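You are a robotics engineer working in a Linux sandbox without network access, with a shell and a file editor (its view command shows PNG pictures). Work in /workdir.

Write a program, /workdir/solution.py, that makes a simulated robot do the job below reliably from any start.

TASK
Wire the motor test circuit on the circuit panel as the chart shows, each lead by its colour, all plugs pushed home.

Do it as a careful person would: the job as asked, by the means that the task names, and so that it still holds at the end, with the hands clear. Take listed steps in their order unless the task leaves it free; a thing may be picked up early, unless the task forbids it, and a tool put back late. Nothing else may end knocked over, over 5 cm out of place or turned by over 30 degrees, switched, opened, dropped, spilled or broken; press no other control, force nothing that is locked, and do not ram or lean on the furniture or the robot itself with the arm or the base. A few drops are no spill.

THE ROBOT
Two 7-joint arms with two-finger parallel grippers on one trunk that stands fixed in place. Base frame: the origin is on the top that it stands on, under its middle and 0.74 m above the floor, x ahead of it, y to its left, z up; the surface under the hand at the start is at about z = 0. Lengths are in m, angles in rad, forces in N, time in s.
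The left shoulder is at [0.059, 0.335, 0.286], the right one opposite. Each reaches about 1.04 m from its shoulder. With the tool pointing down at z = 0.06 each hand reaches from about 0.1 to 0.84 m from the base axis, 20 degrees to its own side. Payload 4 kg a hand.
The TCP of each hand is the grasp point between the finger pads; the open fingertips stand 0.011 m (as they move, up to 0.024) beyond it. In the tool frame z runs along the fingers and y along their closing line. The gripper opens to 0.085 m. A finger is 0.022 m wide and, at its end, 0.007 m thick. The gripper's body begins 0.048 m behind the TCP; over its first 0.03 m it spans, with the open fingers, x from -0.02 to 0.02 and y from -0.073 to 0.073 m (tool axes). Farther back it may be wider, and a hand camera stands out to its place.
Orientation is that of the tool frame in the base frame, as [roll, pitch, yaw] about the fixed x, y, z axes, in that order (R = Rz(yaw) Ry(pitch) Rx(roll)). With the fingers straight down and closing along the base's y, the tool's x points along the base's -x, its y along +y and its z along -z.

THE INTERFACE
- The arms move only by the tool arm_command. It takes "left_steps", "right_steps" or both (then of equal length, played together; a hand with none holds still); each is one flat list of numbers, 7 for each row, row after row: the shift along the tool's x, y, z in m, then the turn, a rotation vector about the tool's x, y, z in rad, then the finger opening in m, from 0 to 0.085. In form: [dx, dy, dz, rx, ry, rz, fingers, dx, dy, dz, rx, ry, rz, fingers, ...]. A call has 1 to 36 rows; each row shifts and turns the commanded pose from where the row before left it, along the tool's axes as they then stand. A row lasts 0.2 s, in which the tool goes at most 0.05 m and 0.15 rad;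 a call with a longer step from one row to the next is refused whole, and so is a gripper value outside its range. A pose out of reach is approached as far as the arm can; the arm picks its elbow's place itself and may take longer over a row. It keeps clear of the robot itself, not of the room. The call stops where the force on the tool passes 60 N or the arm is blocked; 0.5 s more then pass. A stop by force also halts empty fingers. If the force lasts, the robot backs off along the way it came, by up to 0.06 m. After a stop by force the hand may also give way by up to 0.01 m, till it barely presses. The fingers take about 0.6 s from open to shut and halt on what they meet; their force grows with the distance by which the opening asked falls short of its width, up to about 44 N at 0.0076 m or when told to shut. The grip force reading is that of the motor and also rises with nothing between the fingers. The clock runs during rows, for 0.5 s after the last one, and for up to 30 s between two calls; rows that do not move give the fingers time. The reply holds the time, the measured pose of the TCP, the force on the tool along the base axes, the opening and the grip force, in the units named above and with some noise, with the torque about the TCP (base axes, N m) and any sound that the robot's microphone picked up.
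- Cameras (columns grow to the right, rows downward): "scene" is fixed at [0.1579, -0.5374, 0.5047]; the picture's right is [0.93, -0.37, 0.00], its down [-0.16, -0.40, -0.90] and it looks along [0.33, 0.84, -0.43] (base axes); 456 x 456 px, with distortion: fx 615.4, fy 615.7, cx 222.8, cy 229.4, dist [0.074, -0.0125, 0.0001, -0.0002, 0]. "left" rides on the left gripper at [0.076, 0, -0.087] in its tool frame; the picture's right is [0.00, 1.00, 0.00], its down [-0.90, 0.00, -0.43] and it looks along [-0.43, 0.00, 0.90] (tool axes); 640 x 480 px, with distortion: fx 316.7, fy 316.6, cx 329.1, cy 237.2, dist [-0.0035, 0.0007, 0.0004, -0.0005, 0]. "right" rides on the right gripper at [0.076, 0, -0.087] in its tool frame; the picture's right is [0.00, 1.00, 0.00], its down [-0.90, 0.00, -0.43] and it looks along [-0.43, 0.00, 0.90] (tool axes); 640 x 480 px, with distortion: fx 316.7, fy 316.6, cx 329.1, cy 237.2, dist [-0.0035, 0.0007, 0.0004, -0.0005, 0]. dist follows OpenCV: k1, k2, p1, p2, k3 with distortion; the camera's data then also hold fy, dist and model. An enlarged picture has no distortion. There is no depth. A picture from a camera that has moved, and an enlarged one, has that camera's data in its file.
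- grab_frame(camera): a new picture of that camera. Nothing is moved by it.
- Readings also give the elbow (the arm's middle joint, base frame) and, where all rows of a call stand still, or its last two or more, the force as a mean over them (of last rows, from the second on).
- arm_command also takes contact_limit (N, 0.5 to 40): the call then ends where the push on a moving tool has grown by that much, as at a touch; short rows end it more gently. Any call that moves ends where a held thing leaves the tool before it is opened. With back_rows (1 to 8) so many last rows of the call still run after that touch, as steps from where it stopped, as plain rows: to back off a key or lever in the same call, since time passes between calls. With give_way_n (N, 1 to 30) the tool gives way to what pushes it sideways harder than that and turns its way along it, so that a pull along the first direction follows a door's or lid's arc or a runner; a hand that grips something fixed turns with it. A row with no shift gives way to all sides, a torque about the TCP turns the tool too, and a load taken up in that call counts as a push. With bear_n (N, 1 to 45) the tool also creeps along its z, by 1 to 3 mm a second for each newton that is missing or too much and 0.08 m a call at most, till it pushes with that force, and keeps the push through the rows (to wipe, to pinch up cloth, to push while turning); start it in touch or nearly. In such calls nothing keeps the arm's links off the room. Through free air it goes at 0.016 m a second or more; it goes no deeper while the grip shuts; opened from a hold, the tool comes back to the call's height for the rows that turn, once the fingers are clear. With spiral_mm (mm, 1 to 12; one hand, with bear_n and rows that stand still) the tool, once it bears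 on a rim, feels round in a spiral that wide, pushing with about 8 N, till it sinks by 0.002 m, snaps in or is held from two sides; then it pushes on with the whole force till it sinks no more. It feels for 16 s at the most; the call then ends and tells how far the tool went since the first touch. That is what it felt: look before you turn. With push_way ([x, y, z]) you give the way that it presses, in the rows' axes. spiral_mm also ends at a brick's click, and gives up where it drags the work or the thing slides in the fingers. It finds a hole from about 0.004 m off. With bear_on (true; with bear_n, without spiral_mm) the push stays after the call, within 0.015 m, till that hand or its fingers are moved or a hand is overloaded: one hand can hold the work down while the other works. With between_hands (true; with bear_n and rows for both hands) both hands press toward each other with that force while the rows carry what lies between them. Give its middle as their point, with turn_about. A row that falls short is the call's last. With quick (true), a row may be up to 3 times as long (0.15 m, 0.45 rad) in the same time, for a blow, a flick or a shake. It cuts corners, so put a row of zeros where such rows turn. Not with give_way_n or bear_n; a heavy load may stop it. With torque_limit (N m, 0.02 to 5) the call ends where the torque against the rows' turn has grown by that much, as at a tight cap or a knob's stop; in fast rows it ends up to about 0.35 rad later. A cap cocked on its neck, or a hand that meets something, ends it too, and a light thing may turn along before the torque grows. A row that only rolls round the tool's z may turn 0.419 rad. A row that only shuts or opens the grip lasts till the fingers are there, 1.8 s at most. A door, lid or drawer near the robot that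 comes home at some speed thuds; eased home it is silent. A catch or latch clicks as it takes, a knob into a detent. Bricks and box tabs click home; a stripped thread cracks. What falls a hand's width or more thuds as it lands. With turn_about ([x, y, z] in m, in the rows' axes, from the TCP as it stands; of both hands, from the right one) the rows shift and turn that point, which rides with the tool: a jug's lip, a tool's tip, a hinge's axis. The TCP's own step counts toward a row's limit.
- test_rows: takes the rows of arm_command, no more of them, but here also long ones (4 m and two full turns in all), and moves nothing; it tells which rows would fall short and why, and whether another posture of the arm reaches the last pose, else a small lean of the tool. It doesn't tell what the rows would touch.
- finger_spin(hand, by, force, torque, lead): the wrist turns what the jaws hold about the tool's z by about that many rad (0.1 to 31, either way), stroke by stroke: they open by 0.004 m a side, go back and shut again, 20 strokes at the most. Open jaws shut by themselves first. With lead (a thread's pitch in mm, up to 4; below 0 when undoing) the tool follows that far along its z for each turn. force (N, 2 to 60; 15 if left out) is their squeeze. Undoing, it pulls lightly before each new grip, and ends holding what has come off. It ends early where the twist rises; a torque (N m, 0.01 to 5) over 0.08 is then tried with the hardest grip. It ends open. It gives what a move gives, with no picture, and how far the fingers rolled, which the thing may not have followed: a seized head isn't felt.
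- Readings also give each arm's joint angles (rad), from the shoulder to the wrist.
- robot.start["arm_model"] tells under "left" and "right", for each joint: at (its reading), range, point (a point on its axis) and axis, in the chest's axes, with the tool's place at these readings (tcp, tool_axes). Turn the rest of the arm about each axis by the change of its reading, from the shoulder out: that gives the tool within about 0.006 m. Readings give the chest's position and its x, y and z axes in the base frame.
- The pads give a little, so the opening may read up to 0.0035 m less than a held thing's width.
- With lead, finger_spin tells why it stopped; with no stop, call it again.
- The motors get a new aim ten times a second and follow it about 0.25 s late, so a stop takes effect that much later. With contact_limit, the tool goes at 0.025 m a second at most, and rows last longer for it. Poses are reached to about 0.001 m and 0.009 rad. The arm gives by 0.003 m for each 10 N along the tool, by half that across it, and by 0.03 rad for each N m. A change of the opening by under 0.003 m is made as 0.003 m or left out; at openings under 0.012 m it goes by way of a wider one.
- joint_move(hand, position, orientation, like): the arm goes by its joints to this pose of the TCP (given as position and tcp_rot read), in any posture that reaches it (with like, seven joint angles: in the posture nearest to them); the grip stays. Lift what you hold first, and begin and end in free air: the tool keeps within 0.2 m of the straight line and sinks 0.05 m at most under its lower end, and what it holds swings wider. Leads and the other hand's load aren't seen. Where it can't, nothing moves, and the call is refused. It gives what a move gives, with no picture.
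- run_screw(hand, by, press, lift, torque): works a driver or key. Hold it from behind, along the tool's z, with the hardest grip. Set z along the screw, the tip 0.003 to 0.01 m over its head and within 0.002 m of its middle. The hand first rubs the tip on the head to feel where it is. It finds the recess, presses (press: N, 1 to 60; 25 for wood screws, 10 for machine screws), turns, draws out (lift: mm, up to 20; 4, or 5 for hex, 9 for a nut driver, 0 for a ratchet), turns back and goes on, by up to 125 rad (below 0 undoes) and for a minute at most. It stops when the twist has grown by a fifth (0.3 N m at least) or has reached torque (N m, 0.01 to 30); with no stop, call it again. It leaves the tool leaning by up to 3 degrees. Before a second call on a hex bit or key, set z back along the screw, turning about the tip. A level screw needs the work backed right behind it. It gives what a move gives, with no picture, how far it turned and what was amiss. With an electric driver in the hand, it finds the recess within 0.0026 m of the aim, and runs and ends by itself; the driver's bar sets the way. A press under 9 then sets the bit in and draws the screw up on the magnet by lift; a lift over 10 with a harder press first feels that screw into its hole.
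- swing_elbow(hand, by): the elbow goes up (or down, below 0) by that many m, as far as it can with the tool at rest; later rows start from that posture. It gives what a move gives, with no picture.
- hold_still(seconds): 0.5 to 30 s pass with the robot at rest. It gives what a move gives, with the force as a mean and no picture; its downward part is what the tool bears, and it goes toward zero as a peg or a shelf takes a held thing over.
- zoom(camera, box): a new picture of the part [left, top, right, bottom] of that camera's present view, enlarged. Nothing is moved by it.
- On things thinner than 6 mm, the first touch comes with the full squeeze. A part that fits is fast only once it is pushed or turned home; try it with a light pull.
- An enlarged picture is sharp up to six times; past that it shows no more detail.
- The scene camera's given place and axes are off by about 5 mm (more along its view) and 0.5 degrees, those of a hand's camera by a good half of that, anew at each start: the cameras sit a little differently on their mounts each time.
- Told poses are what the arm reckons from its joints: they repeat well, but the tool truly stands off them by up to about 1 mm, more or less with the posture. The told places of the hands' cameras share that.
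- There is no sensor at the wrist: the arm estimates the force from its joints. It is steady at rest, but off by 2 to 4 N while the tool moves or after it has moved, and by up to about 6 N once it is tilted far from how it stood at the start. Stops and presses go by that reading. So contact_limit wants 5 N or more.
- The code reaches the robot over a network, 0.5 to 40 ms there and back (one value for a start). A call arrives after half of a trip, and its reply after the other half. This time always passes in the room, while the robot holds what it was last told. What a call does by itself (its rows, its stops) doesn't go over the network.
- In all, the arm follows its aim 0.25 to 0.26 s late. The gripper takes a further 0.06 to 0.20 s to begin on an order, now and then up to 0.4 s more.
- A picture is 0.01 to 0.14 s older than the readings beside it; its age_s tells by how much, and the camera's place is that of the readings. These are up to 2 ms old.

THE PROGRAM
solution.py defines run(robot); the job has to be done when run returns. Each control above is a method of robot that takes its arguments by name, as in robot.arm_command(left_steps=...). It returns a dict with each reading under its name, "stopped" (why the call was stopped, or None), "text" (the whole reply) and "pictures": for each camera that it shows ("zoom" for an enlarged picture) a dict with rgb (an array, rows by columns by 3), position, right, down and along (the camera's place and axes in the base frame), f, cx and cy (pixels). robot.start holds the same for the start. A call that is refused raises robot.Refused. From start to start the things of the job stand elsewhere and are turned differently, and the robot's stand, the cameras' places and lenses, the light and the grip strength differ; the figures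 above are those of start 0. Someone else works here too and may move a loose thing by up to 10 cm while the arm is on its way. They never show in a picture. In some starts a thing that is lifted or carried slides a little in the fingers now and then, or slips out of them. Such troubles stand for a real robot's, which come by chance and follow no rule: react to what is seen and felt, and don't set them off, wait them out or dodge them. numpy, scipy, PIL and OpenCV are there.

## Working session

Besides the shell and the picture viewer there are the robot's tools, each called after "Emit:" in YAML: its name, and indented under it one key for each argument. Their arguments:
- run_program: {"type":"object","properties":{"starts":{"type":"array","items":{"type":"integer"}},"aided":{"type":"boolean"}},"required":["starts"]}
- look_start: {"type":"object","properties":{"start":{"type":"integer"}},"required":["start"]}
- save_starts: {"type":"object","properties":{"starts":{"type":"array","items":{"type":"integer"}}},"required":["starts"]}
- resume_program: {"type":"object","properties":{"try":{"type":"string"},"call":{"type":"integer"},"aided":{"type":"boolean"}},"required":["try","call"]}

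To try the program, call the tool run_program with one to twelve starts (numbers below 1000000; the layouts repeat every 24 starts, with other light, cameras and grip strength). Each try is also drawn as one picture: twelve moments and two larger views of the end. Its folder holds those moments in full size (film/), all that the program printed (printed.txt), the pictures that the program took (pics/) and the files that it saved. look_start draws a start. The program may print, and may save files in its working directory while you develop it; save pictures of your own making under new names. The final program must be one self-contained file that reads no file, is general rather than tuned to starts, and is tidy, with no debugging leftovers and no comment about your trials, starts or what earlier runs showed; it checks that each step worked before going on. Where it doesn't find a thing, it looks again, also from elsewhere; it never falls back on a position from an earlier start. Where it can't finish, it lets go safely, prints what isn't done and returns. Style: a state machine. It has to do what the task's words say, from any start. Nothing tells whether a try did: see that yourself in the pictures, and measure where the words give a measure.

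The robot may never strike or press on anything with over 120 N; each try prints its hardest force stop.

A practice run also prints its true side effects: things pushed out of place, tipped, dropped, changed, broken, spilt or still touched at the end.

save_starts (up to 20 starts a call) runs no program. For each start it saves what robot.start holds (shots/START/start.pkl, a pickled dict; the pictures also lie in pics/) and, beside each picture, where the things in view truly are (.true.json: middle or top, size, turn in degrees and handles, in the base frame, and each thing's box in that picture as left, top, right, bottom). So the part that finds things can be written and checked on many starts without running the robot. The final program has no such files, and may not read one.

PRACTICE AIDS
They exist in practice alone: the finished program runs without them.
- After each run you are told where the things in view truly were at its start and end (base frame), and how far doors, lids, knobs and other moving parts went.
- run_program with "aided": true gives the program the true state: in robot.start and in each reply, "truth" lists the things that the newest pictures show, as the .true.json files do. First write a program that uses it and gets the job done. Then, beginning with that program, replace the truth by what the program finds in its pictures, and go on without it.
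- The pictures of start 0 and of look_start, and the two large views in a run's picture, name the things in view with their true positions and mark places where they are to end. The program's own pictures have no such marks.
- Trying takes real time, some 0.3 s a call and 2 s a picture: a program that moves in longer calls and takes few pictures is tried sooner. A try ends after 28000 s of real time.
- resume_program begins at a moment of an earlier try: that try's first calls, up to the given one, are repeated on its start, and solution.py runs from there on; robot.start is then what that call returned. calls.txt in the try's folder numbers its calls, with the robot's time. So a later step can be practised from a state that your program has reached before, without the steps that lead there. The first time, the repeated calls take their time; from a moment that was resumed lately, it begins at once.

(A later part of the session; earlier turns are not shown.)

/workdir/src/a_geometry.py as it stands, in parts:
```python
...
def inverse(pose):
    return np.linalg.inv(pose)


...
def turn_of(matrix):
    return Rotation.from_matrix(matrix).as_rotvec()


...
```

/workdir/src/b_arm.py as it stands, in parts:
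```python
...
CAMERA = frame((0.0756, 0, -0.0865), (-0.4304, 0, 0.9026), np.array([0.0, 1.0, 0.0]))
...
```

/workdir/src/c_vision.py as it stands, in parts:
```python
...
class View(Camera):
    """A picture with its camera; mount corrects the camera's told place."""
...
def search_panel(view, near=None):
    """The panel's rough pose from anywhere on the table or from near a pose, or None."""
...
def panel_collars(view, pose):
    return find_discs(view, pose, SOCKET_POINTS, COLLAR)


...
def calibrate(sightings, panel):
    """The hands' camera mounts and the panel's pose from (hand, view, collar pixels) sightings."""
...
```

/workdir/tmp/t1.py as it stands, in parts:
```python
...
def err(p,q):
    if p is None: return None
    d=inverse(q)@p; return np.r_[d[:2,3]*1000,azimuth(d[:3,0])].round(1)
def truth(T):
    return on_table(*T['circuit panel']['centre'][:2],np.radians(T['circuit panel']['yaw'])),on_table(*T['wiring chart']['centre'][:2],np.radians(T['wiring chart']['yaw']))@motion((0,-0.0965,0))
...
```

```bash
cd /workdir; cat exp8.py; cat tmp/t2.py; cat tmp/sheet.py; cat tmp/starts.py; cat tmp/ho2.py; cat exp5.py | head -80
```

```text
def run(robot):
    import pickle
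    room=Room(); rig=Rig(robot,room); out={}
    def snap(name,hand,pts=None,m=0):
        v=rig.look(hand,pts,m); out[name]=dict(rgb=v.rgb.astype(np.uint8),position=v.told[:3,3],right=v.told[:3,0],along=v.told[:3,2],f=v.focus,cx=v.middle[0],cy=v.middle[1],screens=v.screens)
    def aimed(eye, along, top):
        return frame(eye, along, np.cross(along, top)) @ inverse(CAMERA)
    y=rig.pose('left')[1,3]
    rig.go('right',frame((0.3,-0.25,0.25),-UP,heading(180)))
    rig.go('left',frame((0.3,y-0.1,0.25),-UP,heading(180)))
    for i,(p,z,x) in enumerate((((0.33,y-0.3,0.25),heading(-70,10),-UP),((0.33,y-0.3,0.3),heading(-70,-5),heading(200)),((0.33,y-0.2,0.3),heading(-80,-20),UP),((0.33,y-0.2,0.3),heading(-60,-30),heading(200)))):
        try:
            rig.go('left',frame(p,z,x)); snap(i,'left'); print(i,'ok')
        except Trouble as e: print(i,e)
    pickle.dump(out,open('views.pkl','wb'))
exec(open('tmp/t1.py').read().split("if __name__")[0])
for r in('010_start19','010_start5','010_start11'):
  for k_ in(1,0.5,0,-0.5,-1):
    out,tr=pickle.load(open(f'runs/{r}/views.pkl','rb')); P,C=truth({t['name']:t for t in tr})
    V={k:View(v,np.eye(4),v['screens']) for k,v in out.items()}
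    S=[]
    for k,v in V.items():
        if k.startswith('cal'):
            p=search_panel(v,P); px=panel_collars(v,p); S.append((k[4:-1],v,px))
            tool=v.screens[0 if 'left' in k else 1][0]@CAMERA
            v.told[:3,3]=k_*v.told[:3,3]+(1-k_)*tool[:3,3]
    m,p,rms=calibrate(S,P); print(r,k_,rms,[(m[h][:3,3]*1000,np.degrees(turn_of(m[h][:3,:3]))) for h in m])
import sys,glob,cv2,numpy as np,os
# sheet.py run [cols] [from] [to] [scale]
d=glob.glob(f'runs/{sys.argv[1]}*')[0]; cols=int(sys.argv[2]) if len(sys.argv)>2 else 4
lo=int(sys.argv[3]) if len(sys.argv)>3 else 1; hi=int(sys.argv[4]) if len(sys.argv)>4 else 99999
sc=float(sys.argv[5]) if len(sys.argv)>5 else 0.7
fs=sorted(glob.glob(d+'/pics/*.png'),key=lambda f:int(os.path.basename(f).split('_')[0]))
fs=[f for f in fs if lo<=int(os.path.basename(f).split('_')[0])<=hi]
ims=[]
for f in fs:
    i=cv2.imread(f); c=np.zeros((480,640,3),np.uint8); h,w=i.shape[:2]; k=min(640/w,480/h); i=cv2.resize(i,None,fx=k,fy=k); c[:i.shape[0],:i.shape[1]]=i[:480,:640]
    c=cv2.resize(c,None,fx=sc,fy=sc,interpolation=cv2.INTER_AREA); cv2.putText(c,os.path.basename(f)[:-4],(4,18),0,0.6,(255,0,255),2); ims.append(c)
while len(ims)%cols: ims.append(np.zeros_like(ims[0]))
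cv2.imwrite('tmp/a.png',np.vstack([np.hstack(ims[i:i+cols]) for i in range(0,len(ims),cols)])); print(len(fs))
import sys,cv2,numpy as np
cam=sys.argv[1]; ids=[int(a) for a in sys.argv[2:]]
ims=[]
for i in ids:
    im=cv2.imread(f'shots/{i}/pics/000_{cam}.png'); im=cv2.resize(im,(480,360),interpolation=cv2.INTER_AREA); cv2.putText(im,str(i),(4,18),0,0.6,(255,0,255),2); ims.append(im)
while len(ims)%4: ims.append(np.zeros_like(ims[0]))
cv2.imwrite(f'tmp/{cam}.png',np.vstack([np.hstack(ims[i:i+4]) for i in range(0,len(ims),4)]))
exec(open('tmp/ho.py').read().split('for w in (24,)')[0])
def giver2(g,side,bite=7):
    T=giver(abs(g),bite) if g>=0 else None
    gr=np.radians(g); z=np.array([-np.cos(gr),0,np.sin(gr)]); x=np.array([np.sin(gr),0,np.cos(gr)])
    T=mk([0,0,0],z,x)
    # pad's cord-side edge crosses the plug axis 'bite' behind the front face; lowest corner 4.5 under the axis
    depth=4.5
    low=max((T[:3,:3]@[sx*11,0,24])@[-1,0,0] for sx in(-1,1))
    T[0,3]=low-depth
    e0=T[:3,:3]@[-11,0,24]+T[:3,3]; k=-e0[0]/z[0]; T[2,3]=-bite-(e0+k*z)[2]
    if side<0: T[:3,:2]*=-1
    return T
bg=boxes(20); bt=boxes(24); Pf=pts(bt[:6],2); Pb=pts(bt[6:],6)
for side in (1,-1):
 for a in (20,):
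  for t in (0,45,60,75,90,105,120,135,180):
    o=''
    for g in (-20,-10,0,10,20,30):
        for s in np.arange(9,30,0.5):
            R=np.linalg.inv(giver2(g,side))@taker(a,t,s)
            if dist(Pf@R[:3,:3].T+R[:3,3],bg)>2: break
        o+=' |g%d: %4.1f %4.0f'%(g,s,dist(Pb@R[:3,:3].T+R[:3,3],bg))
    print('side',side,'tw%3d'%t,o)
def run(robot):
    b=B(robot); b.r=robot.hold_still(seconds=0.5); Z=np.array([0,0,1.])
    c=np.array([0.293,0.138,0.04]); a=np.radians(-86); u=np.array([np.cos(a),np.sin(a),0]); v=np.array([-u[1],u[0],0])
    S=c-0.1033*u+0.0324*v
    al=np.radians(20); ax=np.array([np.sin(al),0,np.cos(al)]); tip=np.array([0,0,0.024])+0.0298*ax
    def at(P,az):
        T=mk(P,-Z*np.cos(al)-az*np.sin(al),az); T[:3,3]=P-T[:3,:3]@tip; return T
    def side(pt,r=0.04):
        b.pic('left',boxof(b.T('left'),[pt+[r,0,r],pt-[r,0,r],pt+[r,0,-r],pt+[-r,0,r]]))
    b.go('left',mk([0.34,0.47,0.12],[0,-0.5,-1],[0,1,0]),g=0.085)
    b.go('left',mk([0.34,0.47,0.10],[0,-0.3,-1],[0,-1,0.0])@np.diag([1,1,1,1]) if 0 else mk([0.34,0.47,0.10],[0,-0.6,-1],[0,1,0]))
    b.go('right',at(S+[0,0,0.05],-v),ds=0.03); b.pic('right'); b.pic('left'); b.pic('scene')
    b.go('right',at(S+[0,0,0.004],-v),ds=0.01); b.go('right',at(S+[0,0,0.004],-v)); b.pic('right',[260,180,400,300]); side(S+[0,0,.02])
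    r=b.go('right',at(S-[0,0,0.02],-v),ds=0.002,contact_limit=6); print((b.T('right')@np.r_[tip,1])[:3]-S); b.pic('right',[260,180,400,300]); side(S+[0,0,.02])
    r=b.cmd('right',[[0,0,0,0,0,0,0]]*3,bear_n=25,spiral_mm=3,push_way=list(ax)); print(r['text']); print((b.T('right')@np.r_[tip,1])[:3]-S); b.pic('right',[260,180,400,300]); side(S+[0,0,.02])
    print([t for t in r['truth'] if 'red plug' in t['name'] or 'panel' in t['name']])
    r=b.grip('right',0.02); print(r['text'])
    T=b.T('right'); T[:3,3]-=0.08*T[:3,2]; b.go('right',T,ds=0.02);  b.pic('right'); side(S+[0,0,.02]); b.pic('left'); r=b.pic('scene')
    print([t for t in r['truth'] if 'red' in t['name'] or 'panel' in t['name']])
```

View /workdir/start0/pics/000_scene.png

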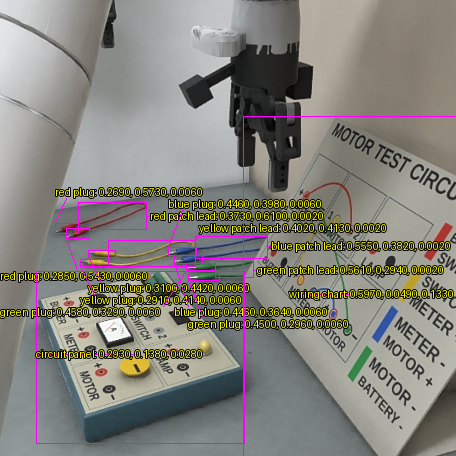

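View /workdir/start0/pics/000_left.png

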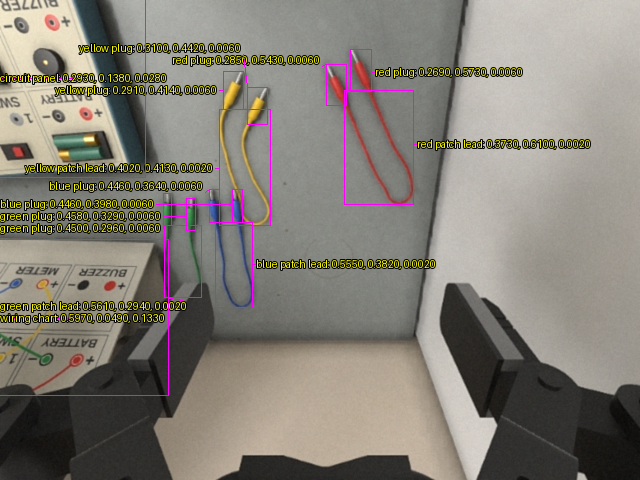

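View /workdir/start0/pics/000_right.png

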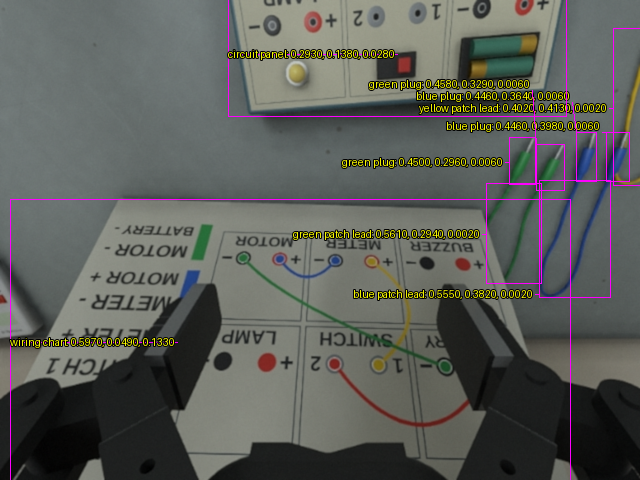

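```bash
cd /workdir; python tmp/starts.py left 0 1 2 3 4 5 6 7 8 9 10 11; cp tmp/left.png tmp/l1.png; python tmp/starts.py left 12 13 14 15 16 17 18 19 20 21 22 23; cat exp4.py | head -70; ls runs/007_start0 runs/007_start0/pics runs/008_start0/pics
```

```text
def run(robot):
    b=B(robot)
    d=np.array([np.cos(np.radians(-152)),np.sin(np.radians(-152)),0]); c=np.array([0.285,0.543,0.0055]); Z=np.array([0,0,1.])
    P=c+0.0125*d
    b.go('right',mk([0.3,-0.05,0.25],[0,0.5,-1],[0,1,0]),g=0.024)
    b.go('left',mk(P+[0,0,0.06],-Z,d),g=0.024); b.pic('left')
    b.go('left',mk(P+[0,0,0.025],-Z,d),ds=0.02)
    r=b.go('left',mk(P+[0,0,0.013],-Z,d),ds=0.002,contact_limit=6); print(r['text'])
    T=b.T('left'); T[2,3]+=0.002; b.go('left',T); b.pic('left')
    r=b.grip('left',0); b.pic('left')
    T[2,3]+=0.1; r=b.go('left',T,ds=0.02); b.pic('left'); b.pic('scene',[0,100,240,340])
    print([ (t['name'],t['centre'],t.get('tilt')) for t in r['truth'] if 'red' in t['name']])
    be=np.radians(25); al=np.radians(20)
    H=np.array([0.36,0.40,0.16]); zl=np.array([0,-np.sin(be),-np.cos(be)]); dl=np.array([0,np.cos(be),-np.sin(be)])
    TL=mk(H,zl,dl); r=b.go('left',TL,ds=0.03); b.pic('left'); b.pic('scene',[0,60,280,340])
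    TL=b.T('left'); H=TL[:3,3]; dl=TL[:3,0]; zl=TL[:3,2]
    zr=np.cos(al)*dl+np.sin(al)*zl; xr=np.sin(al)*dl-np.cos(al)*zl
    tip=H+0.0195*zl-(0.013+0.011*np.sin(al))*dl
    TR=mk(tip-0.024*zr,zr,xr); T0=TR.copy(); T0[:3,3]-=0.06*zr
    b.go('right',T0); b.pic('right'); b.pic('left')
    print(robot.test_rows(right_steps=[0,0,0.06,0,0,0,0.024]))
    r=b.go('right',TR,ds=0.01); b.pic('right'); b.pic('left'); b.pic('scene',[0,60,280,340])
    r=b.grip('right',0); print(r['text']); b.pic('right')
    r=b.grip('left',0.024); print(r['text'])
    T=b.T('left'); T[:3,3]-=0.06*zl; b.go('left',T,ds=0.02); b.pic('right'); b.pic('left'); b.pic('scene',[0,60,280,340])
runs/007_start0:
calls.txt
film
film.png
pics
printed.txt
solution.py

runs/007_start0/pics:
000_left.json
000_left.png
000_right.json
000_right.png
000_scene.json
000_scene.png
004_left.json
004_left.png
008_left.json
008_left.png
010_left.json
010_left.png
013_left.json
013_left.png
014_zoom.json
014_zoom.png
016_left.json
016_left.png
017_zoom.json
017_zoom.png
020_right.json
020_right.png
021_left.json
021_left.png
024_right.json
024_right.png
025_left.json
025_left.png
026_zoom.json
026_zoom.png
028_right.json
028_right.png
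032_right.json
032_right.png
033_left.json
033_left.png
034_zoom.json
034_zoom.png

runs/008_start0/pics:
035_zoom.json
035_zoom.png
041_right.json
041_right.png
042_left.json
042_left.png
043_scene.json
043_scene.png
046_zoom.json
046_zoom.png
047_zoom.json
047_zoom.png
049_zoom.json
049_zoom.png
050_zoom.json
050_zoom.png
053_zoom.json
053_zoom.png
054_zoom.json
054_zoom.png
057_right.json
057_right.png
058_zoom.json
058_zoom.png
059_left.json
059_left.png
060_scene.json
060_scene.png
```

View /workdir/tmp/l1.png

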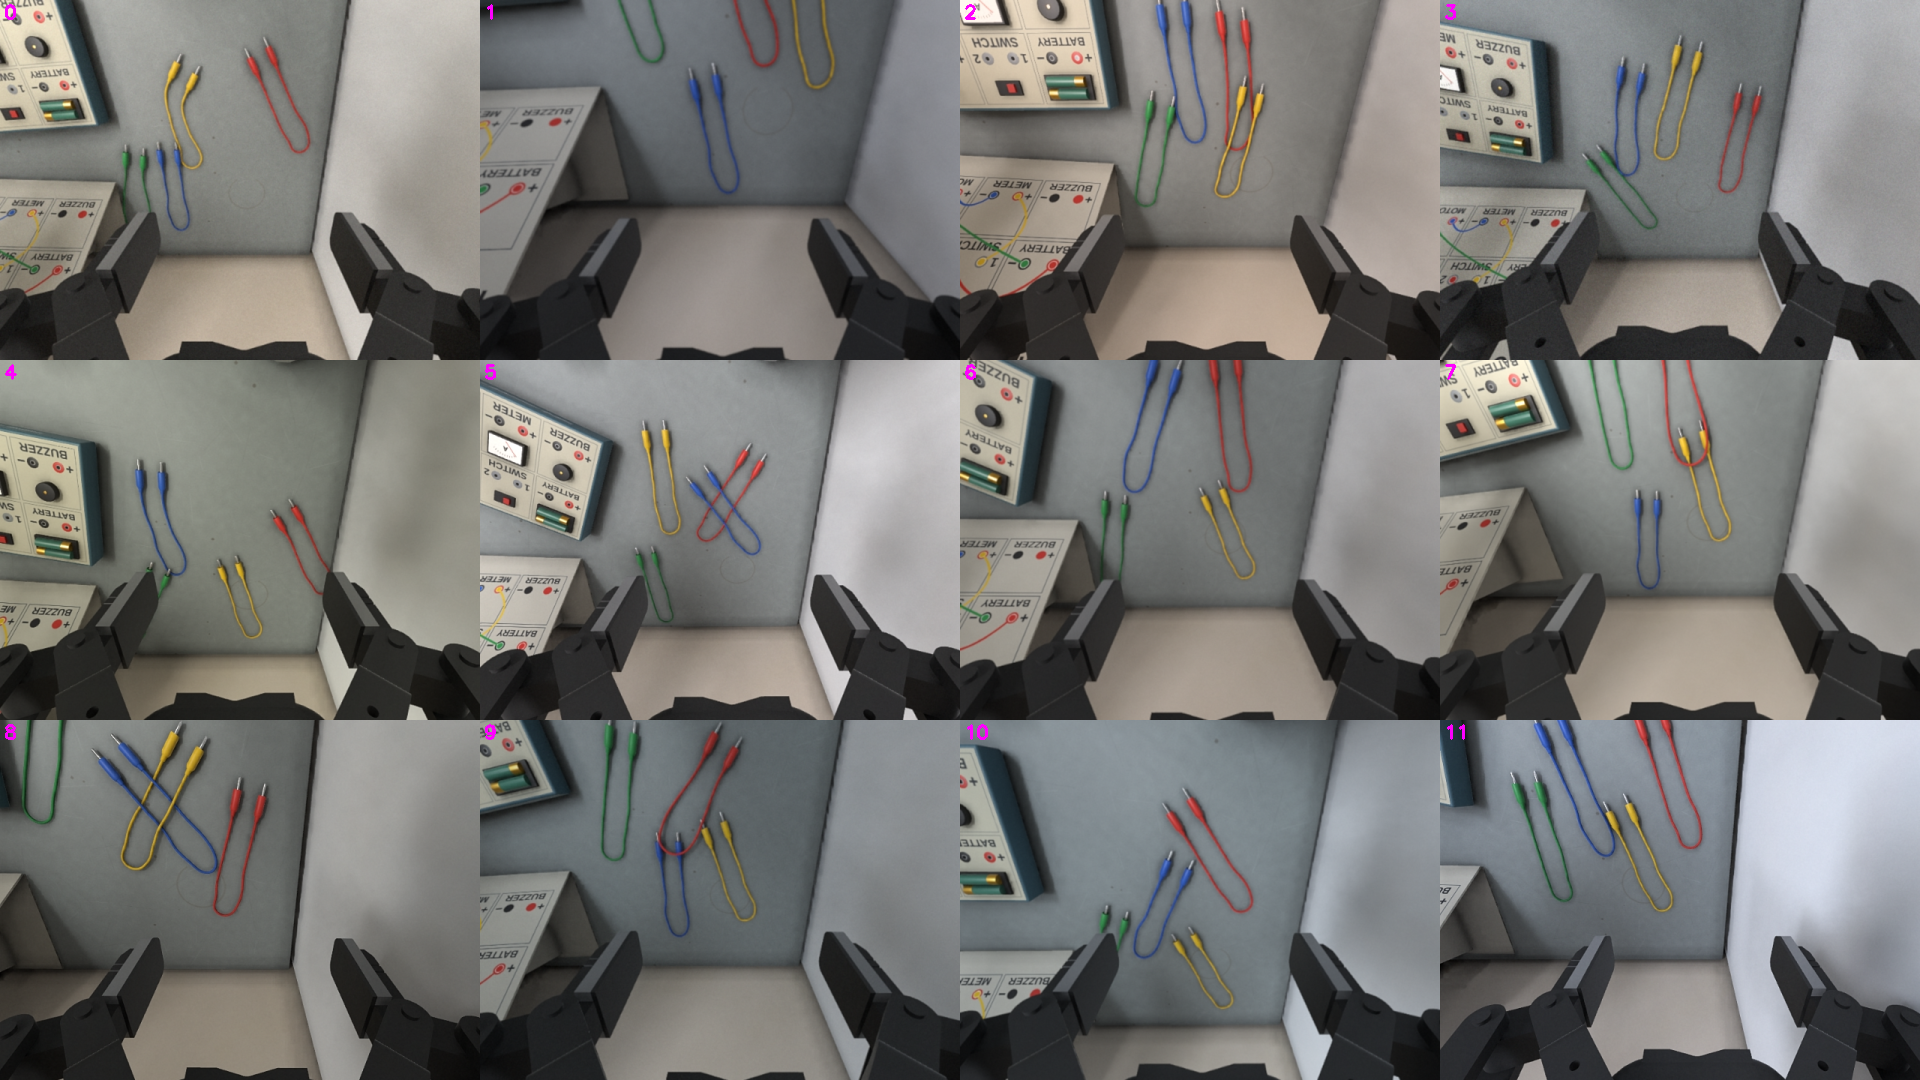

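View /workdir/tmp/left.png

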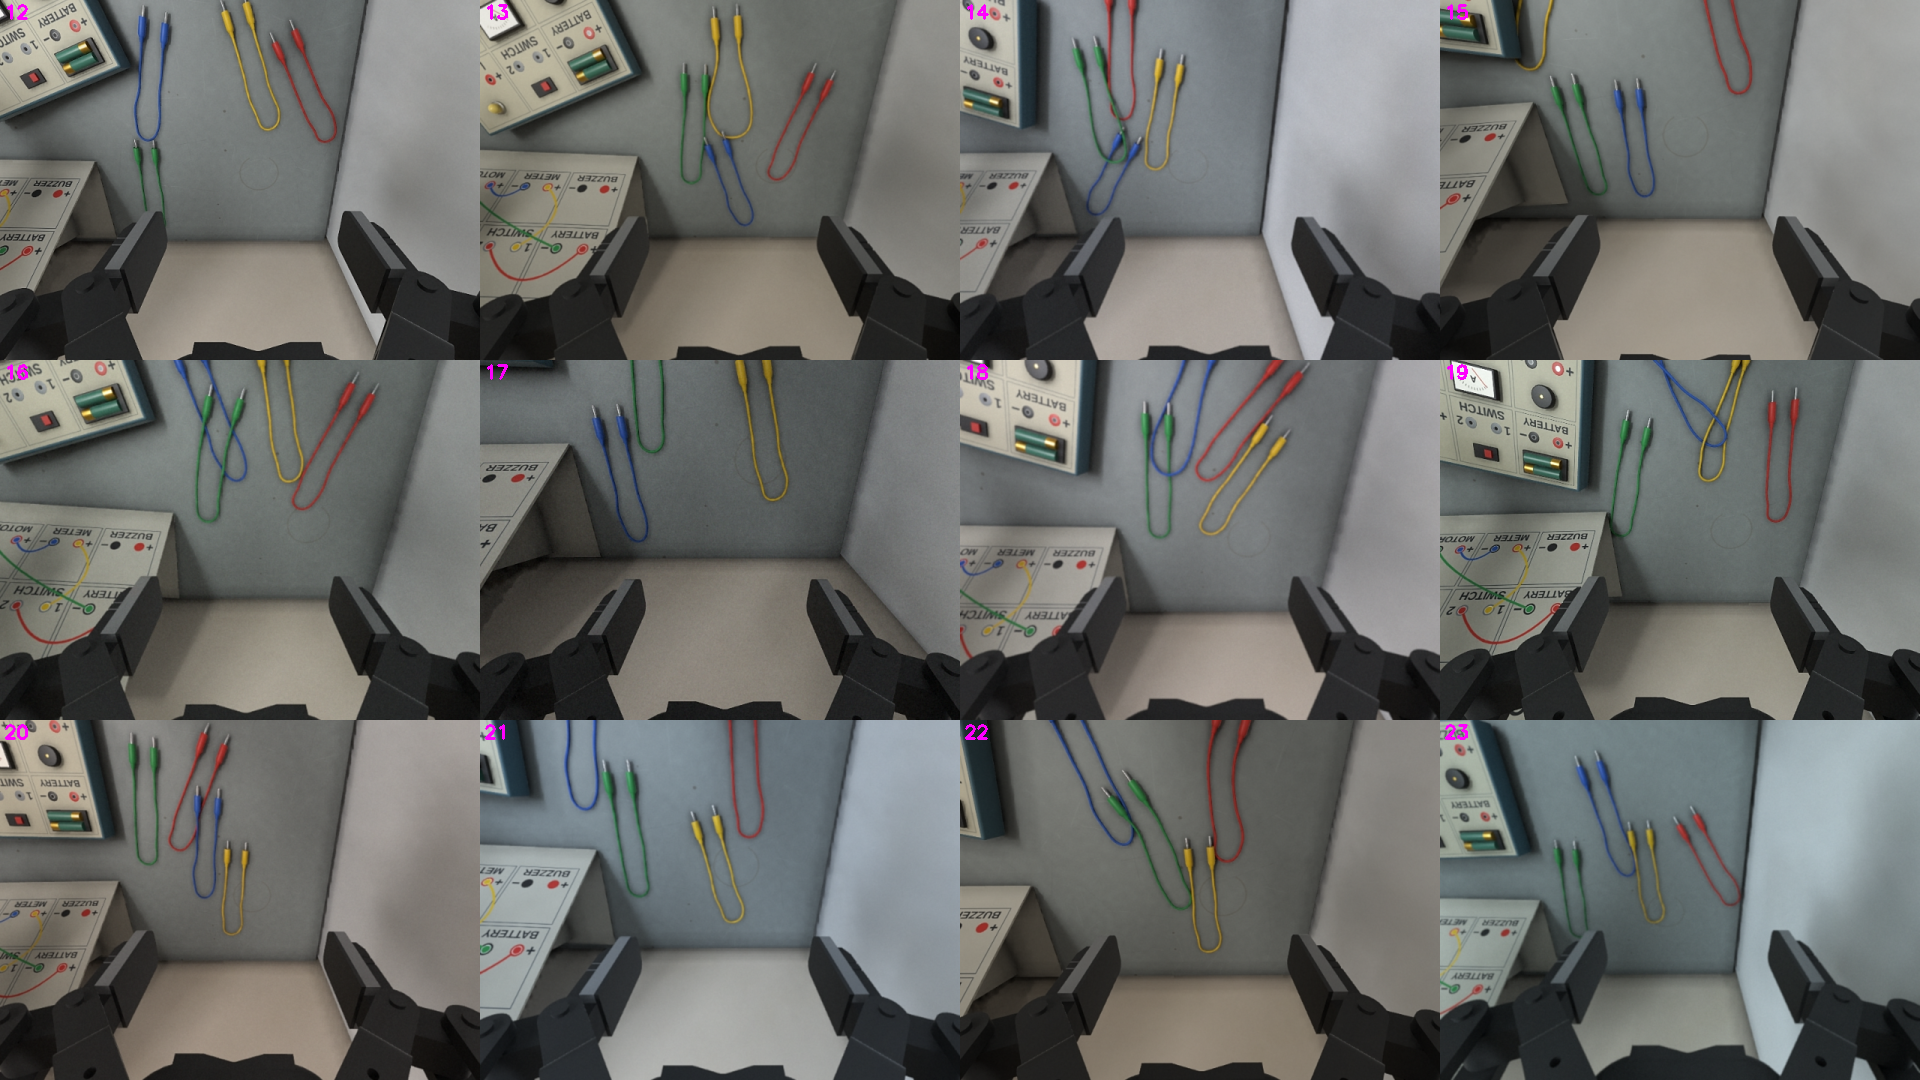

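```bash
cd /workdir; python tmp/sheet.py 007 4 1 999 0.7; cp tmp/a.png tmp/b.png; python tmp/sheet.py 008 4 1 999 0.7
```

```text
16
14
```

View /workdir/tmp/b.png

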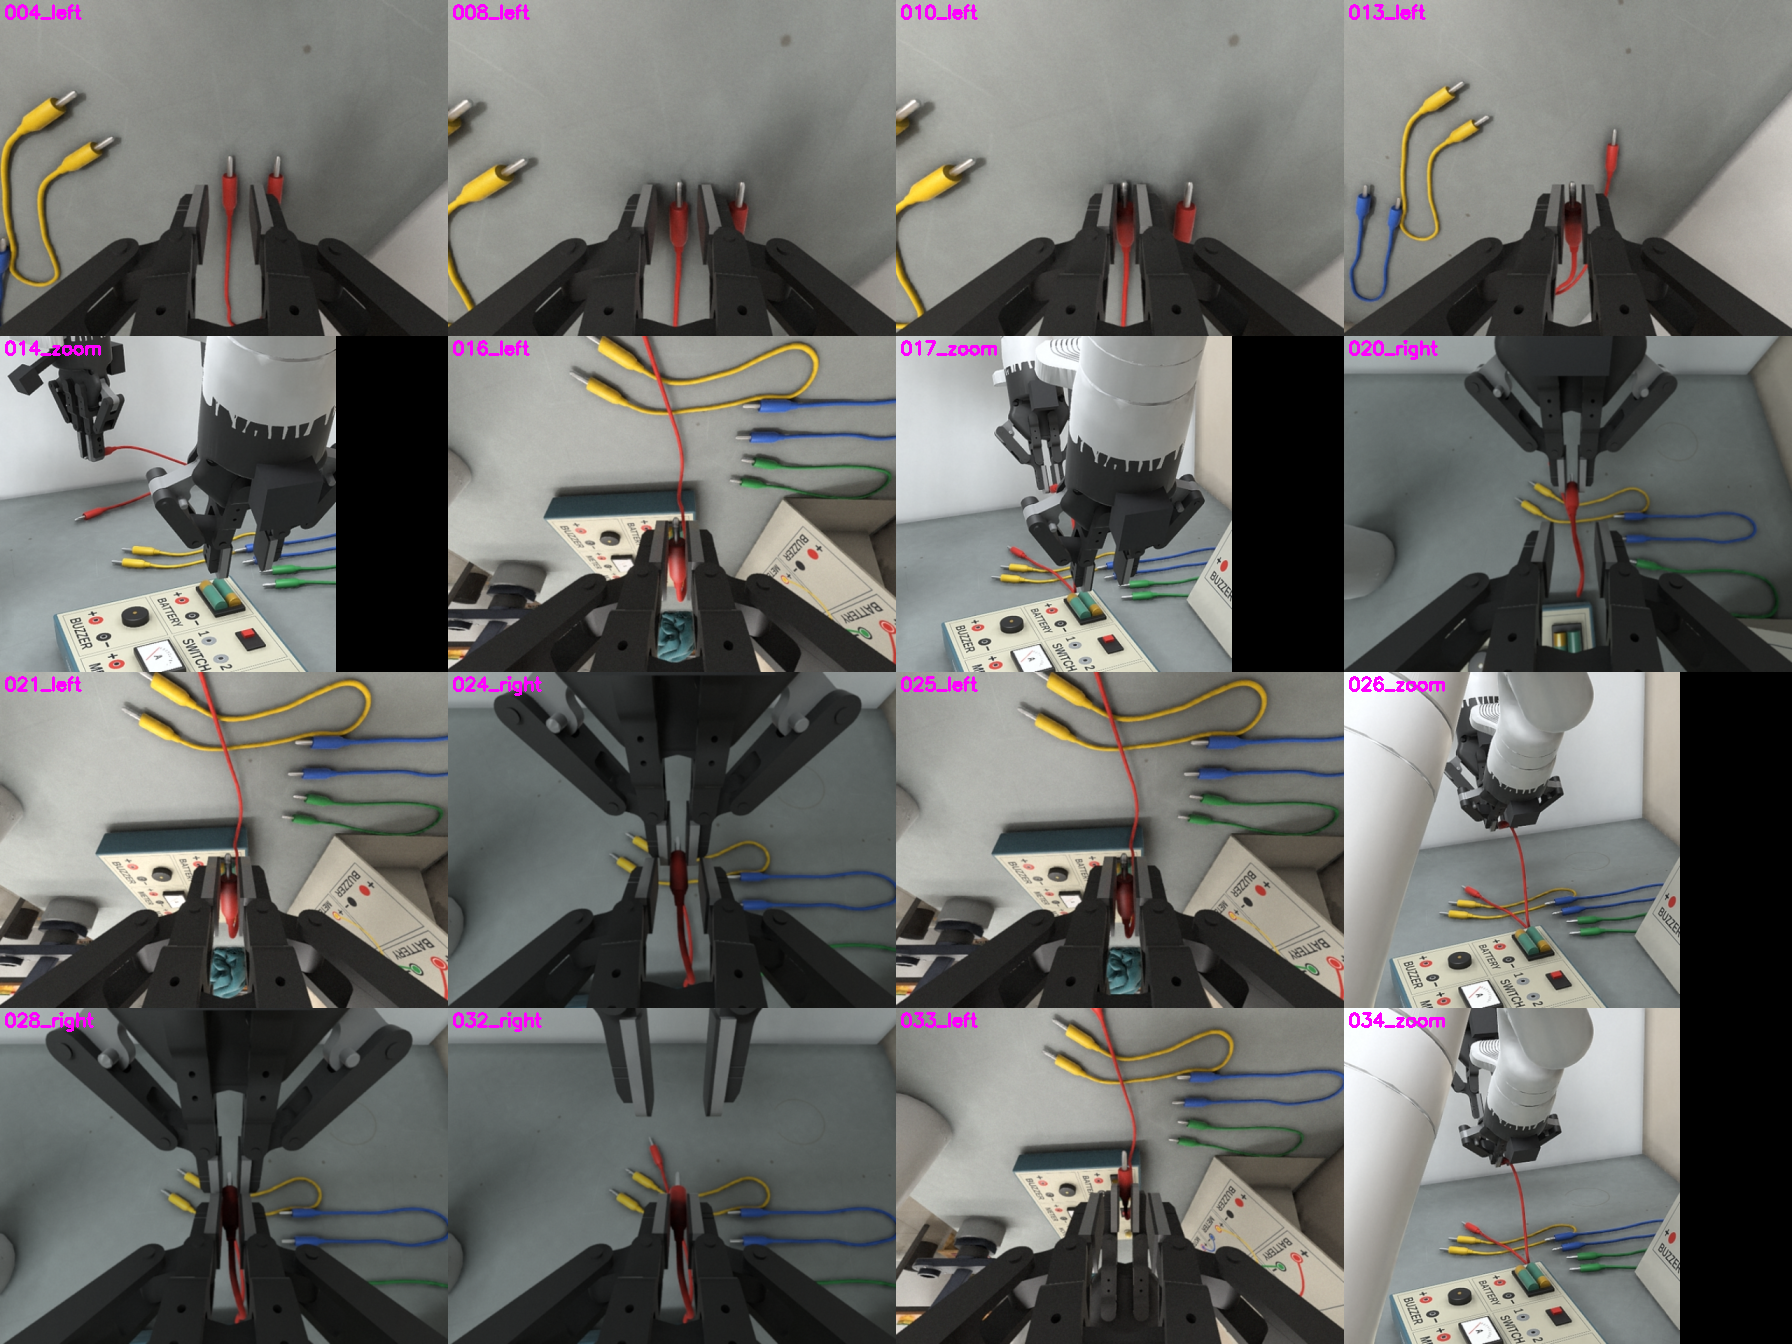

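View /workdir/tmp/a.png

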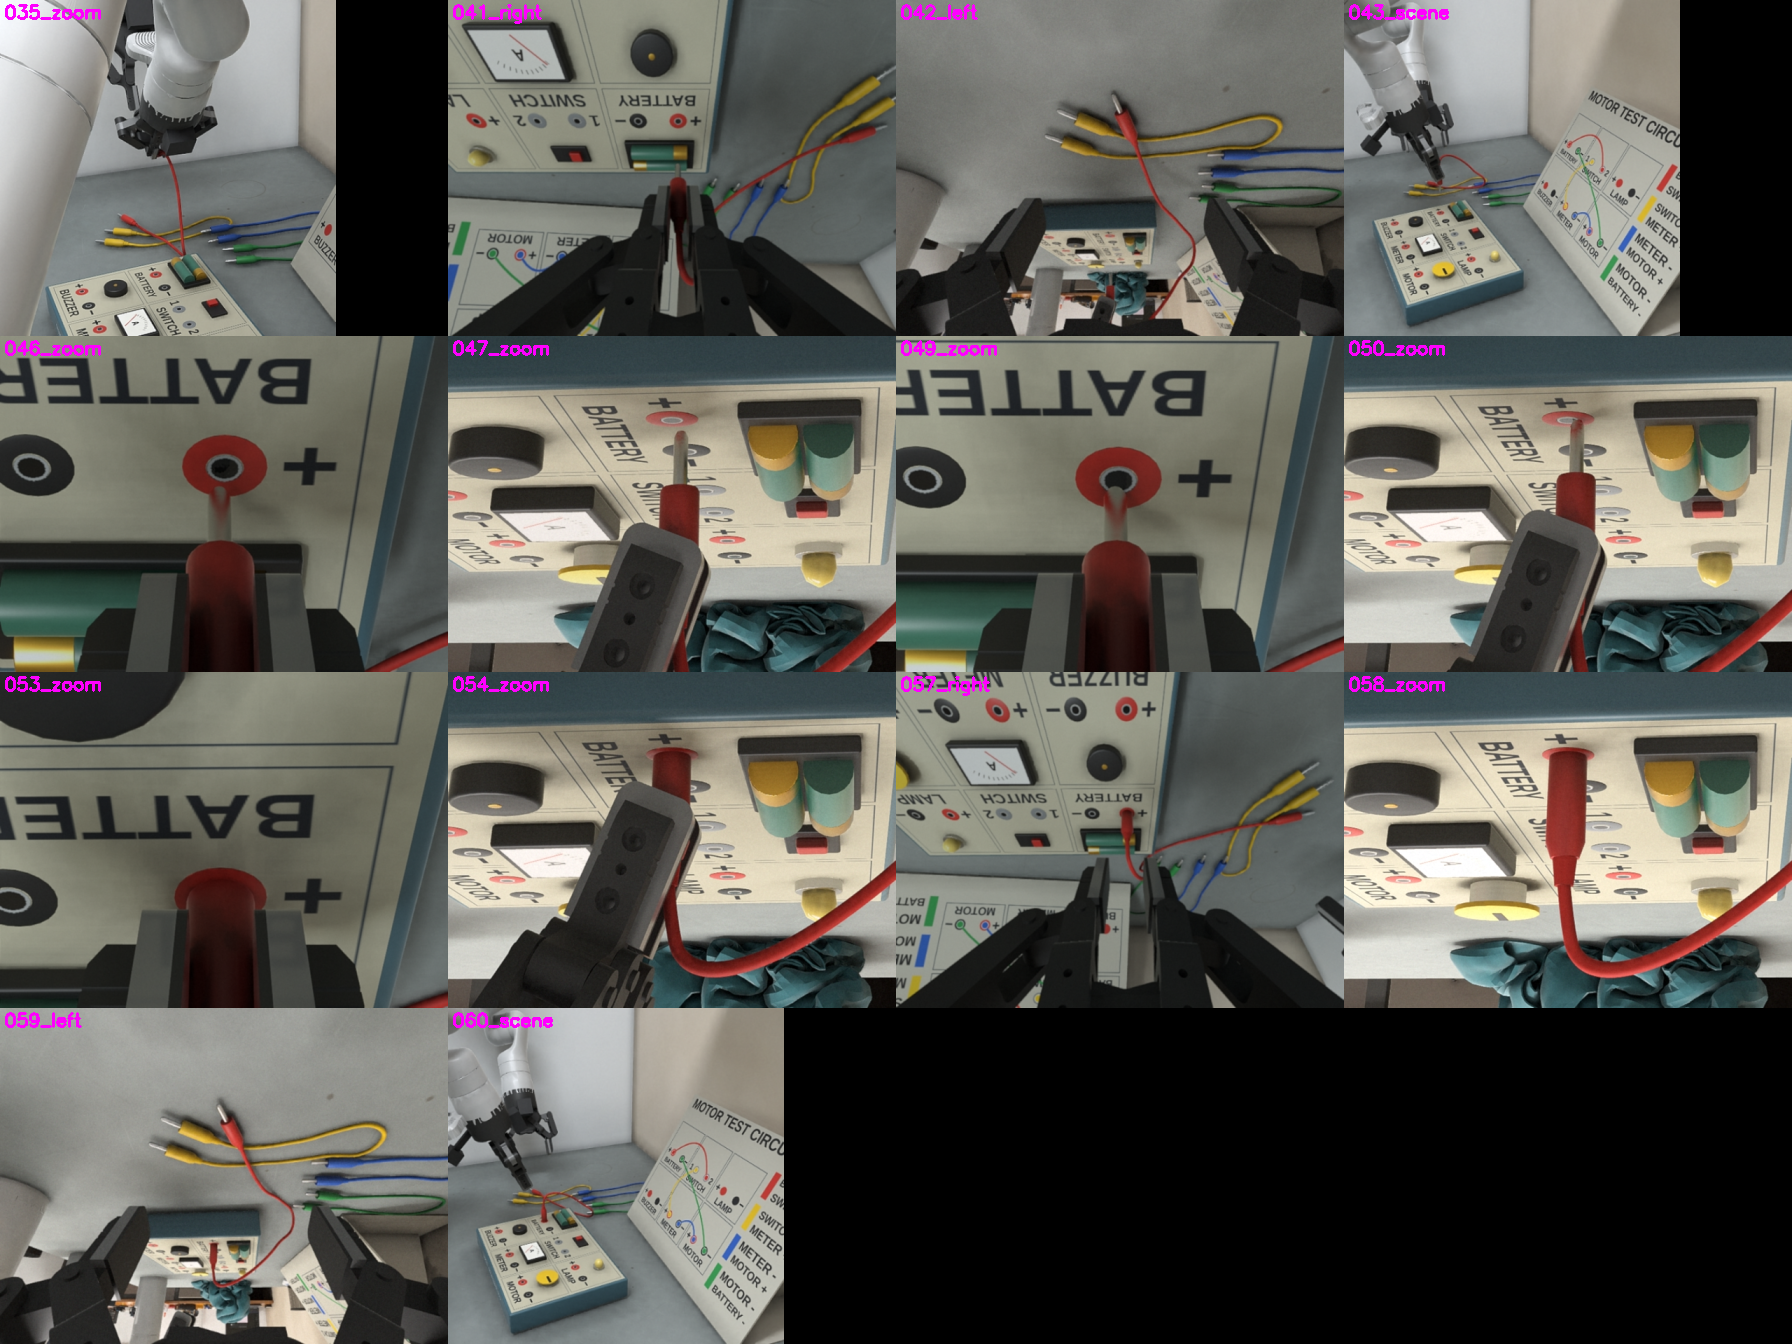

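```bash
cd /workdir; cat > tmp/t2.py <<'E'
exec(open('tmp/t1.py').read().split("if __name__")[0])
for r in('010_start19','010_start5','010_start11'):
  for mode in('told','pos','both'):
    out,tr=pickle.load(open(f'runs/{r}/views.pkl','rb')); P,C=truth({t['name']:t for t in tr})
    V={k:View(v,np.eye(4),v['screens']) for k,v in out.items()}
    S=[]
    for k,v in V.items():
        if k.startswith('cal'):
            p=search_panel(v,P); px=panel_collars(v,p); S.append((k[4:-1],v,px))
            tool=v.screens[0 if 'left' in k else 1][0]@CAMERA
            if mode=='told':
                d=inverse(tool)@v.told; print('   ',k,d[:3,3]*1000,np.degrees(turn_of(d[:3,:3])))
            if mode=='pos': v.told[:3,3]=tool[:3,3]
            if mode=='both': v.told=tool
    m,p,rms=calibrate(S,P); print(r,mode,round(rms,3),err(p,P))
E
python tmp/t2.py; python - <<'E'
import pickle
s=pickle.load(open('/workdir/shots/3/start.pkl','rb')); print(s['left_position'],s['left_tcp_rot'],{k:v for k,v in s['pictures']['left'].items() if k!='rgb'})
E
```

```text
    cal_right0 [-1.005 -1.001 -0.152] [0.044 0.052 0.083]
    cal_right1 [-0.705  0.059 -0.134] [ 0.065 -0.05   0.022]
    cal_right2 [ 0.833  0.181 -0.227] [ 0.017 -0.07  -0.017]
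    cal_left0 [ 0.424 -2.518 -0.662] [ 0.021  0.026 -0.044]
    cal_left1 [-1.494 -1.206 -0.388] [-0.066 -0.059  0.008]
    cal_left2 [-0.765  0.958  0.229] [-0.086  0.04  -0.068]
010_start19 told 0.802 [-0.5 -0.2  0.1]
010_start19 pos 0.13 [-0.3 -0.1  0. ]
010_start19 both 0.138 [0.  0.1 0.2]
    cal_right0 [-0.047  0.258 -0.295] [ 0.053  0.023 -0.032]
    cal_right1 [ 1.027 -0.703 -0.639] [ 0.028  0.021 -0.025]
    cal_right2 [-0.286 -1.335 -0.638] [ 0.016  0.017 -0.057]
    cal_left0 [-1.544 -0.261  0.376] [-0.02   0.06  -0.073]
    cal_left1 [1.231 0.463 0.591] [ 0.015 -0.042 -0.033]
    cal_left2 [ 0.894 -1.251  0.006] [ 0.019  0.022 -0.103]
010_start5 told 0.851 [ 0.2 -0.8  0.9]
010_start5 pos 0.15 [-0.3 -0.8  0.4]
010_start5 both 0.159 [-0.3 -0.8  0.5]
    cal_right0 [-1.267 -0.567 -0.213] [ 0.054 -0.013  0.069]
    cal_right1 [-0.106  0.53  -0.003] [-0.039  0.012 -0.03 ]
    cal_right2 [ 1.113 -0.52  -0.607] [-0.031  0.065 -0.019]
    cal_left0 [-0.808 -2.273 -0.802] [ 0.006  0.006 -0.076]
    cal_left1 [-1.685 -0.137  0.203] [-0.026  0.031  0.027]
    cal_left2 [0.95  1.192 0.062] [ 0.07  -0.035  0.013]
010_start11 told 1.321 [1.3 0.3 0.2]
010_start11 pos 0.253 [0.6 0.3 0.3]
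010_start11 both 0.246 [0.4 0.3 0.3]
[0.3623, 0.5119, 0.3432] [-3.141, 0.0, -3.141] {'position': array([0.2878, 0.5114, 0.4294]), 'right': array([ 1.0e-04,  1.0e+00, -1.8e-03]), 'down': array([9.026e-01, 7.000e-04, 4.303e-01]), 'along': array([ 0.4303, -0.0017, -0.9026]), 'f': 316.7, 'cx': 329.1, 'cy': 237.2, 'fy': 316.6, 'dist': array([-0.0035,  0.0007,  0.0004, -0.0005,  0.    ]), 'model': 'radial', 'age_s': 0.117}
```

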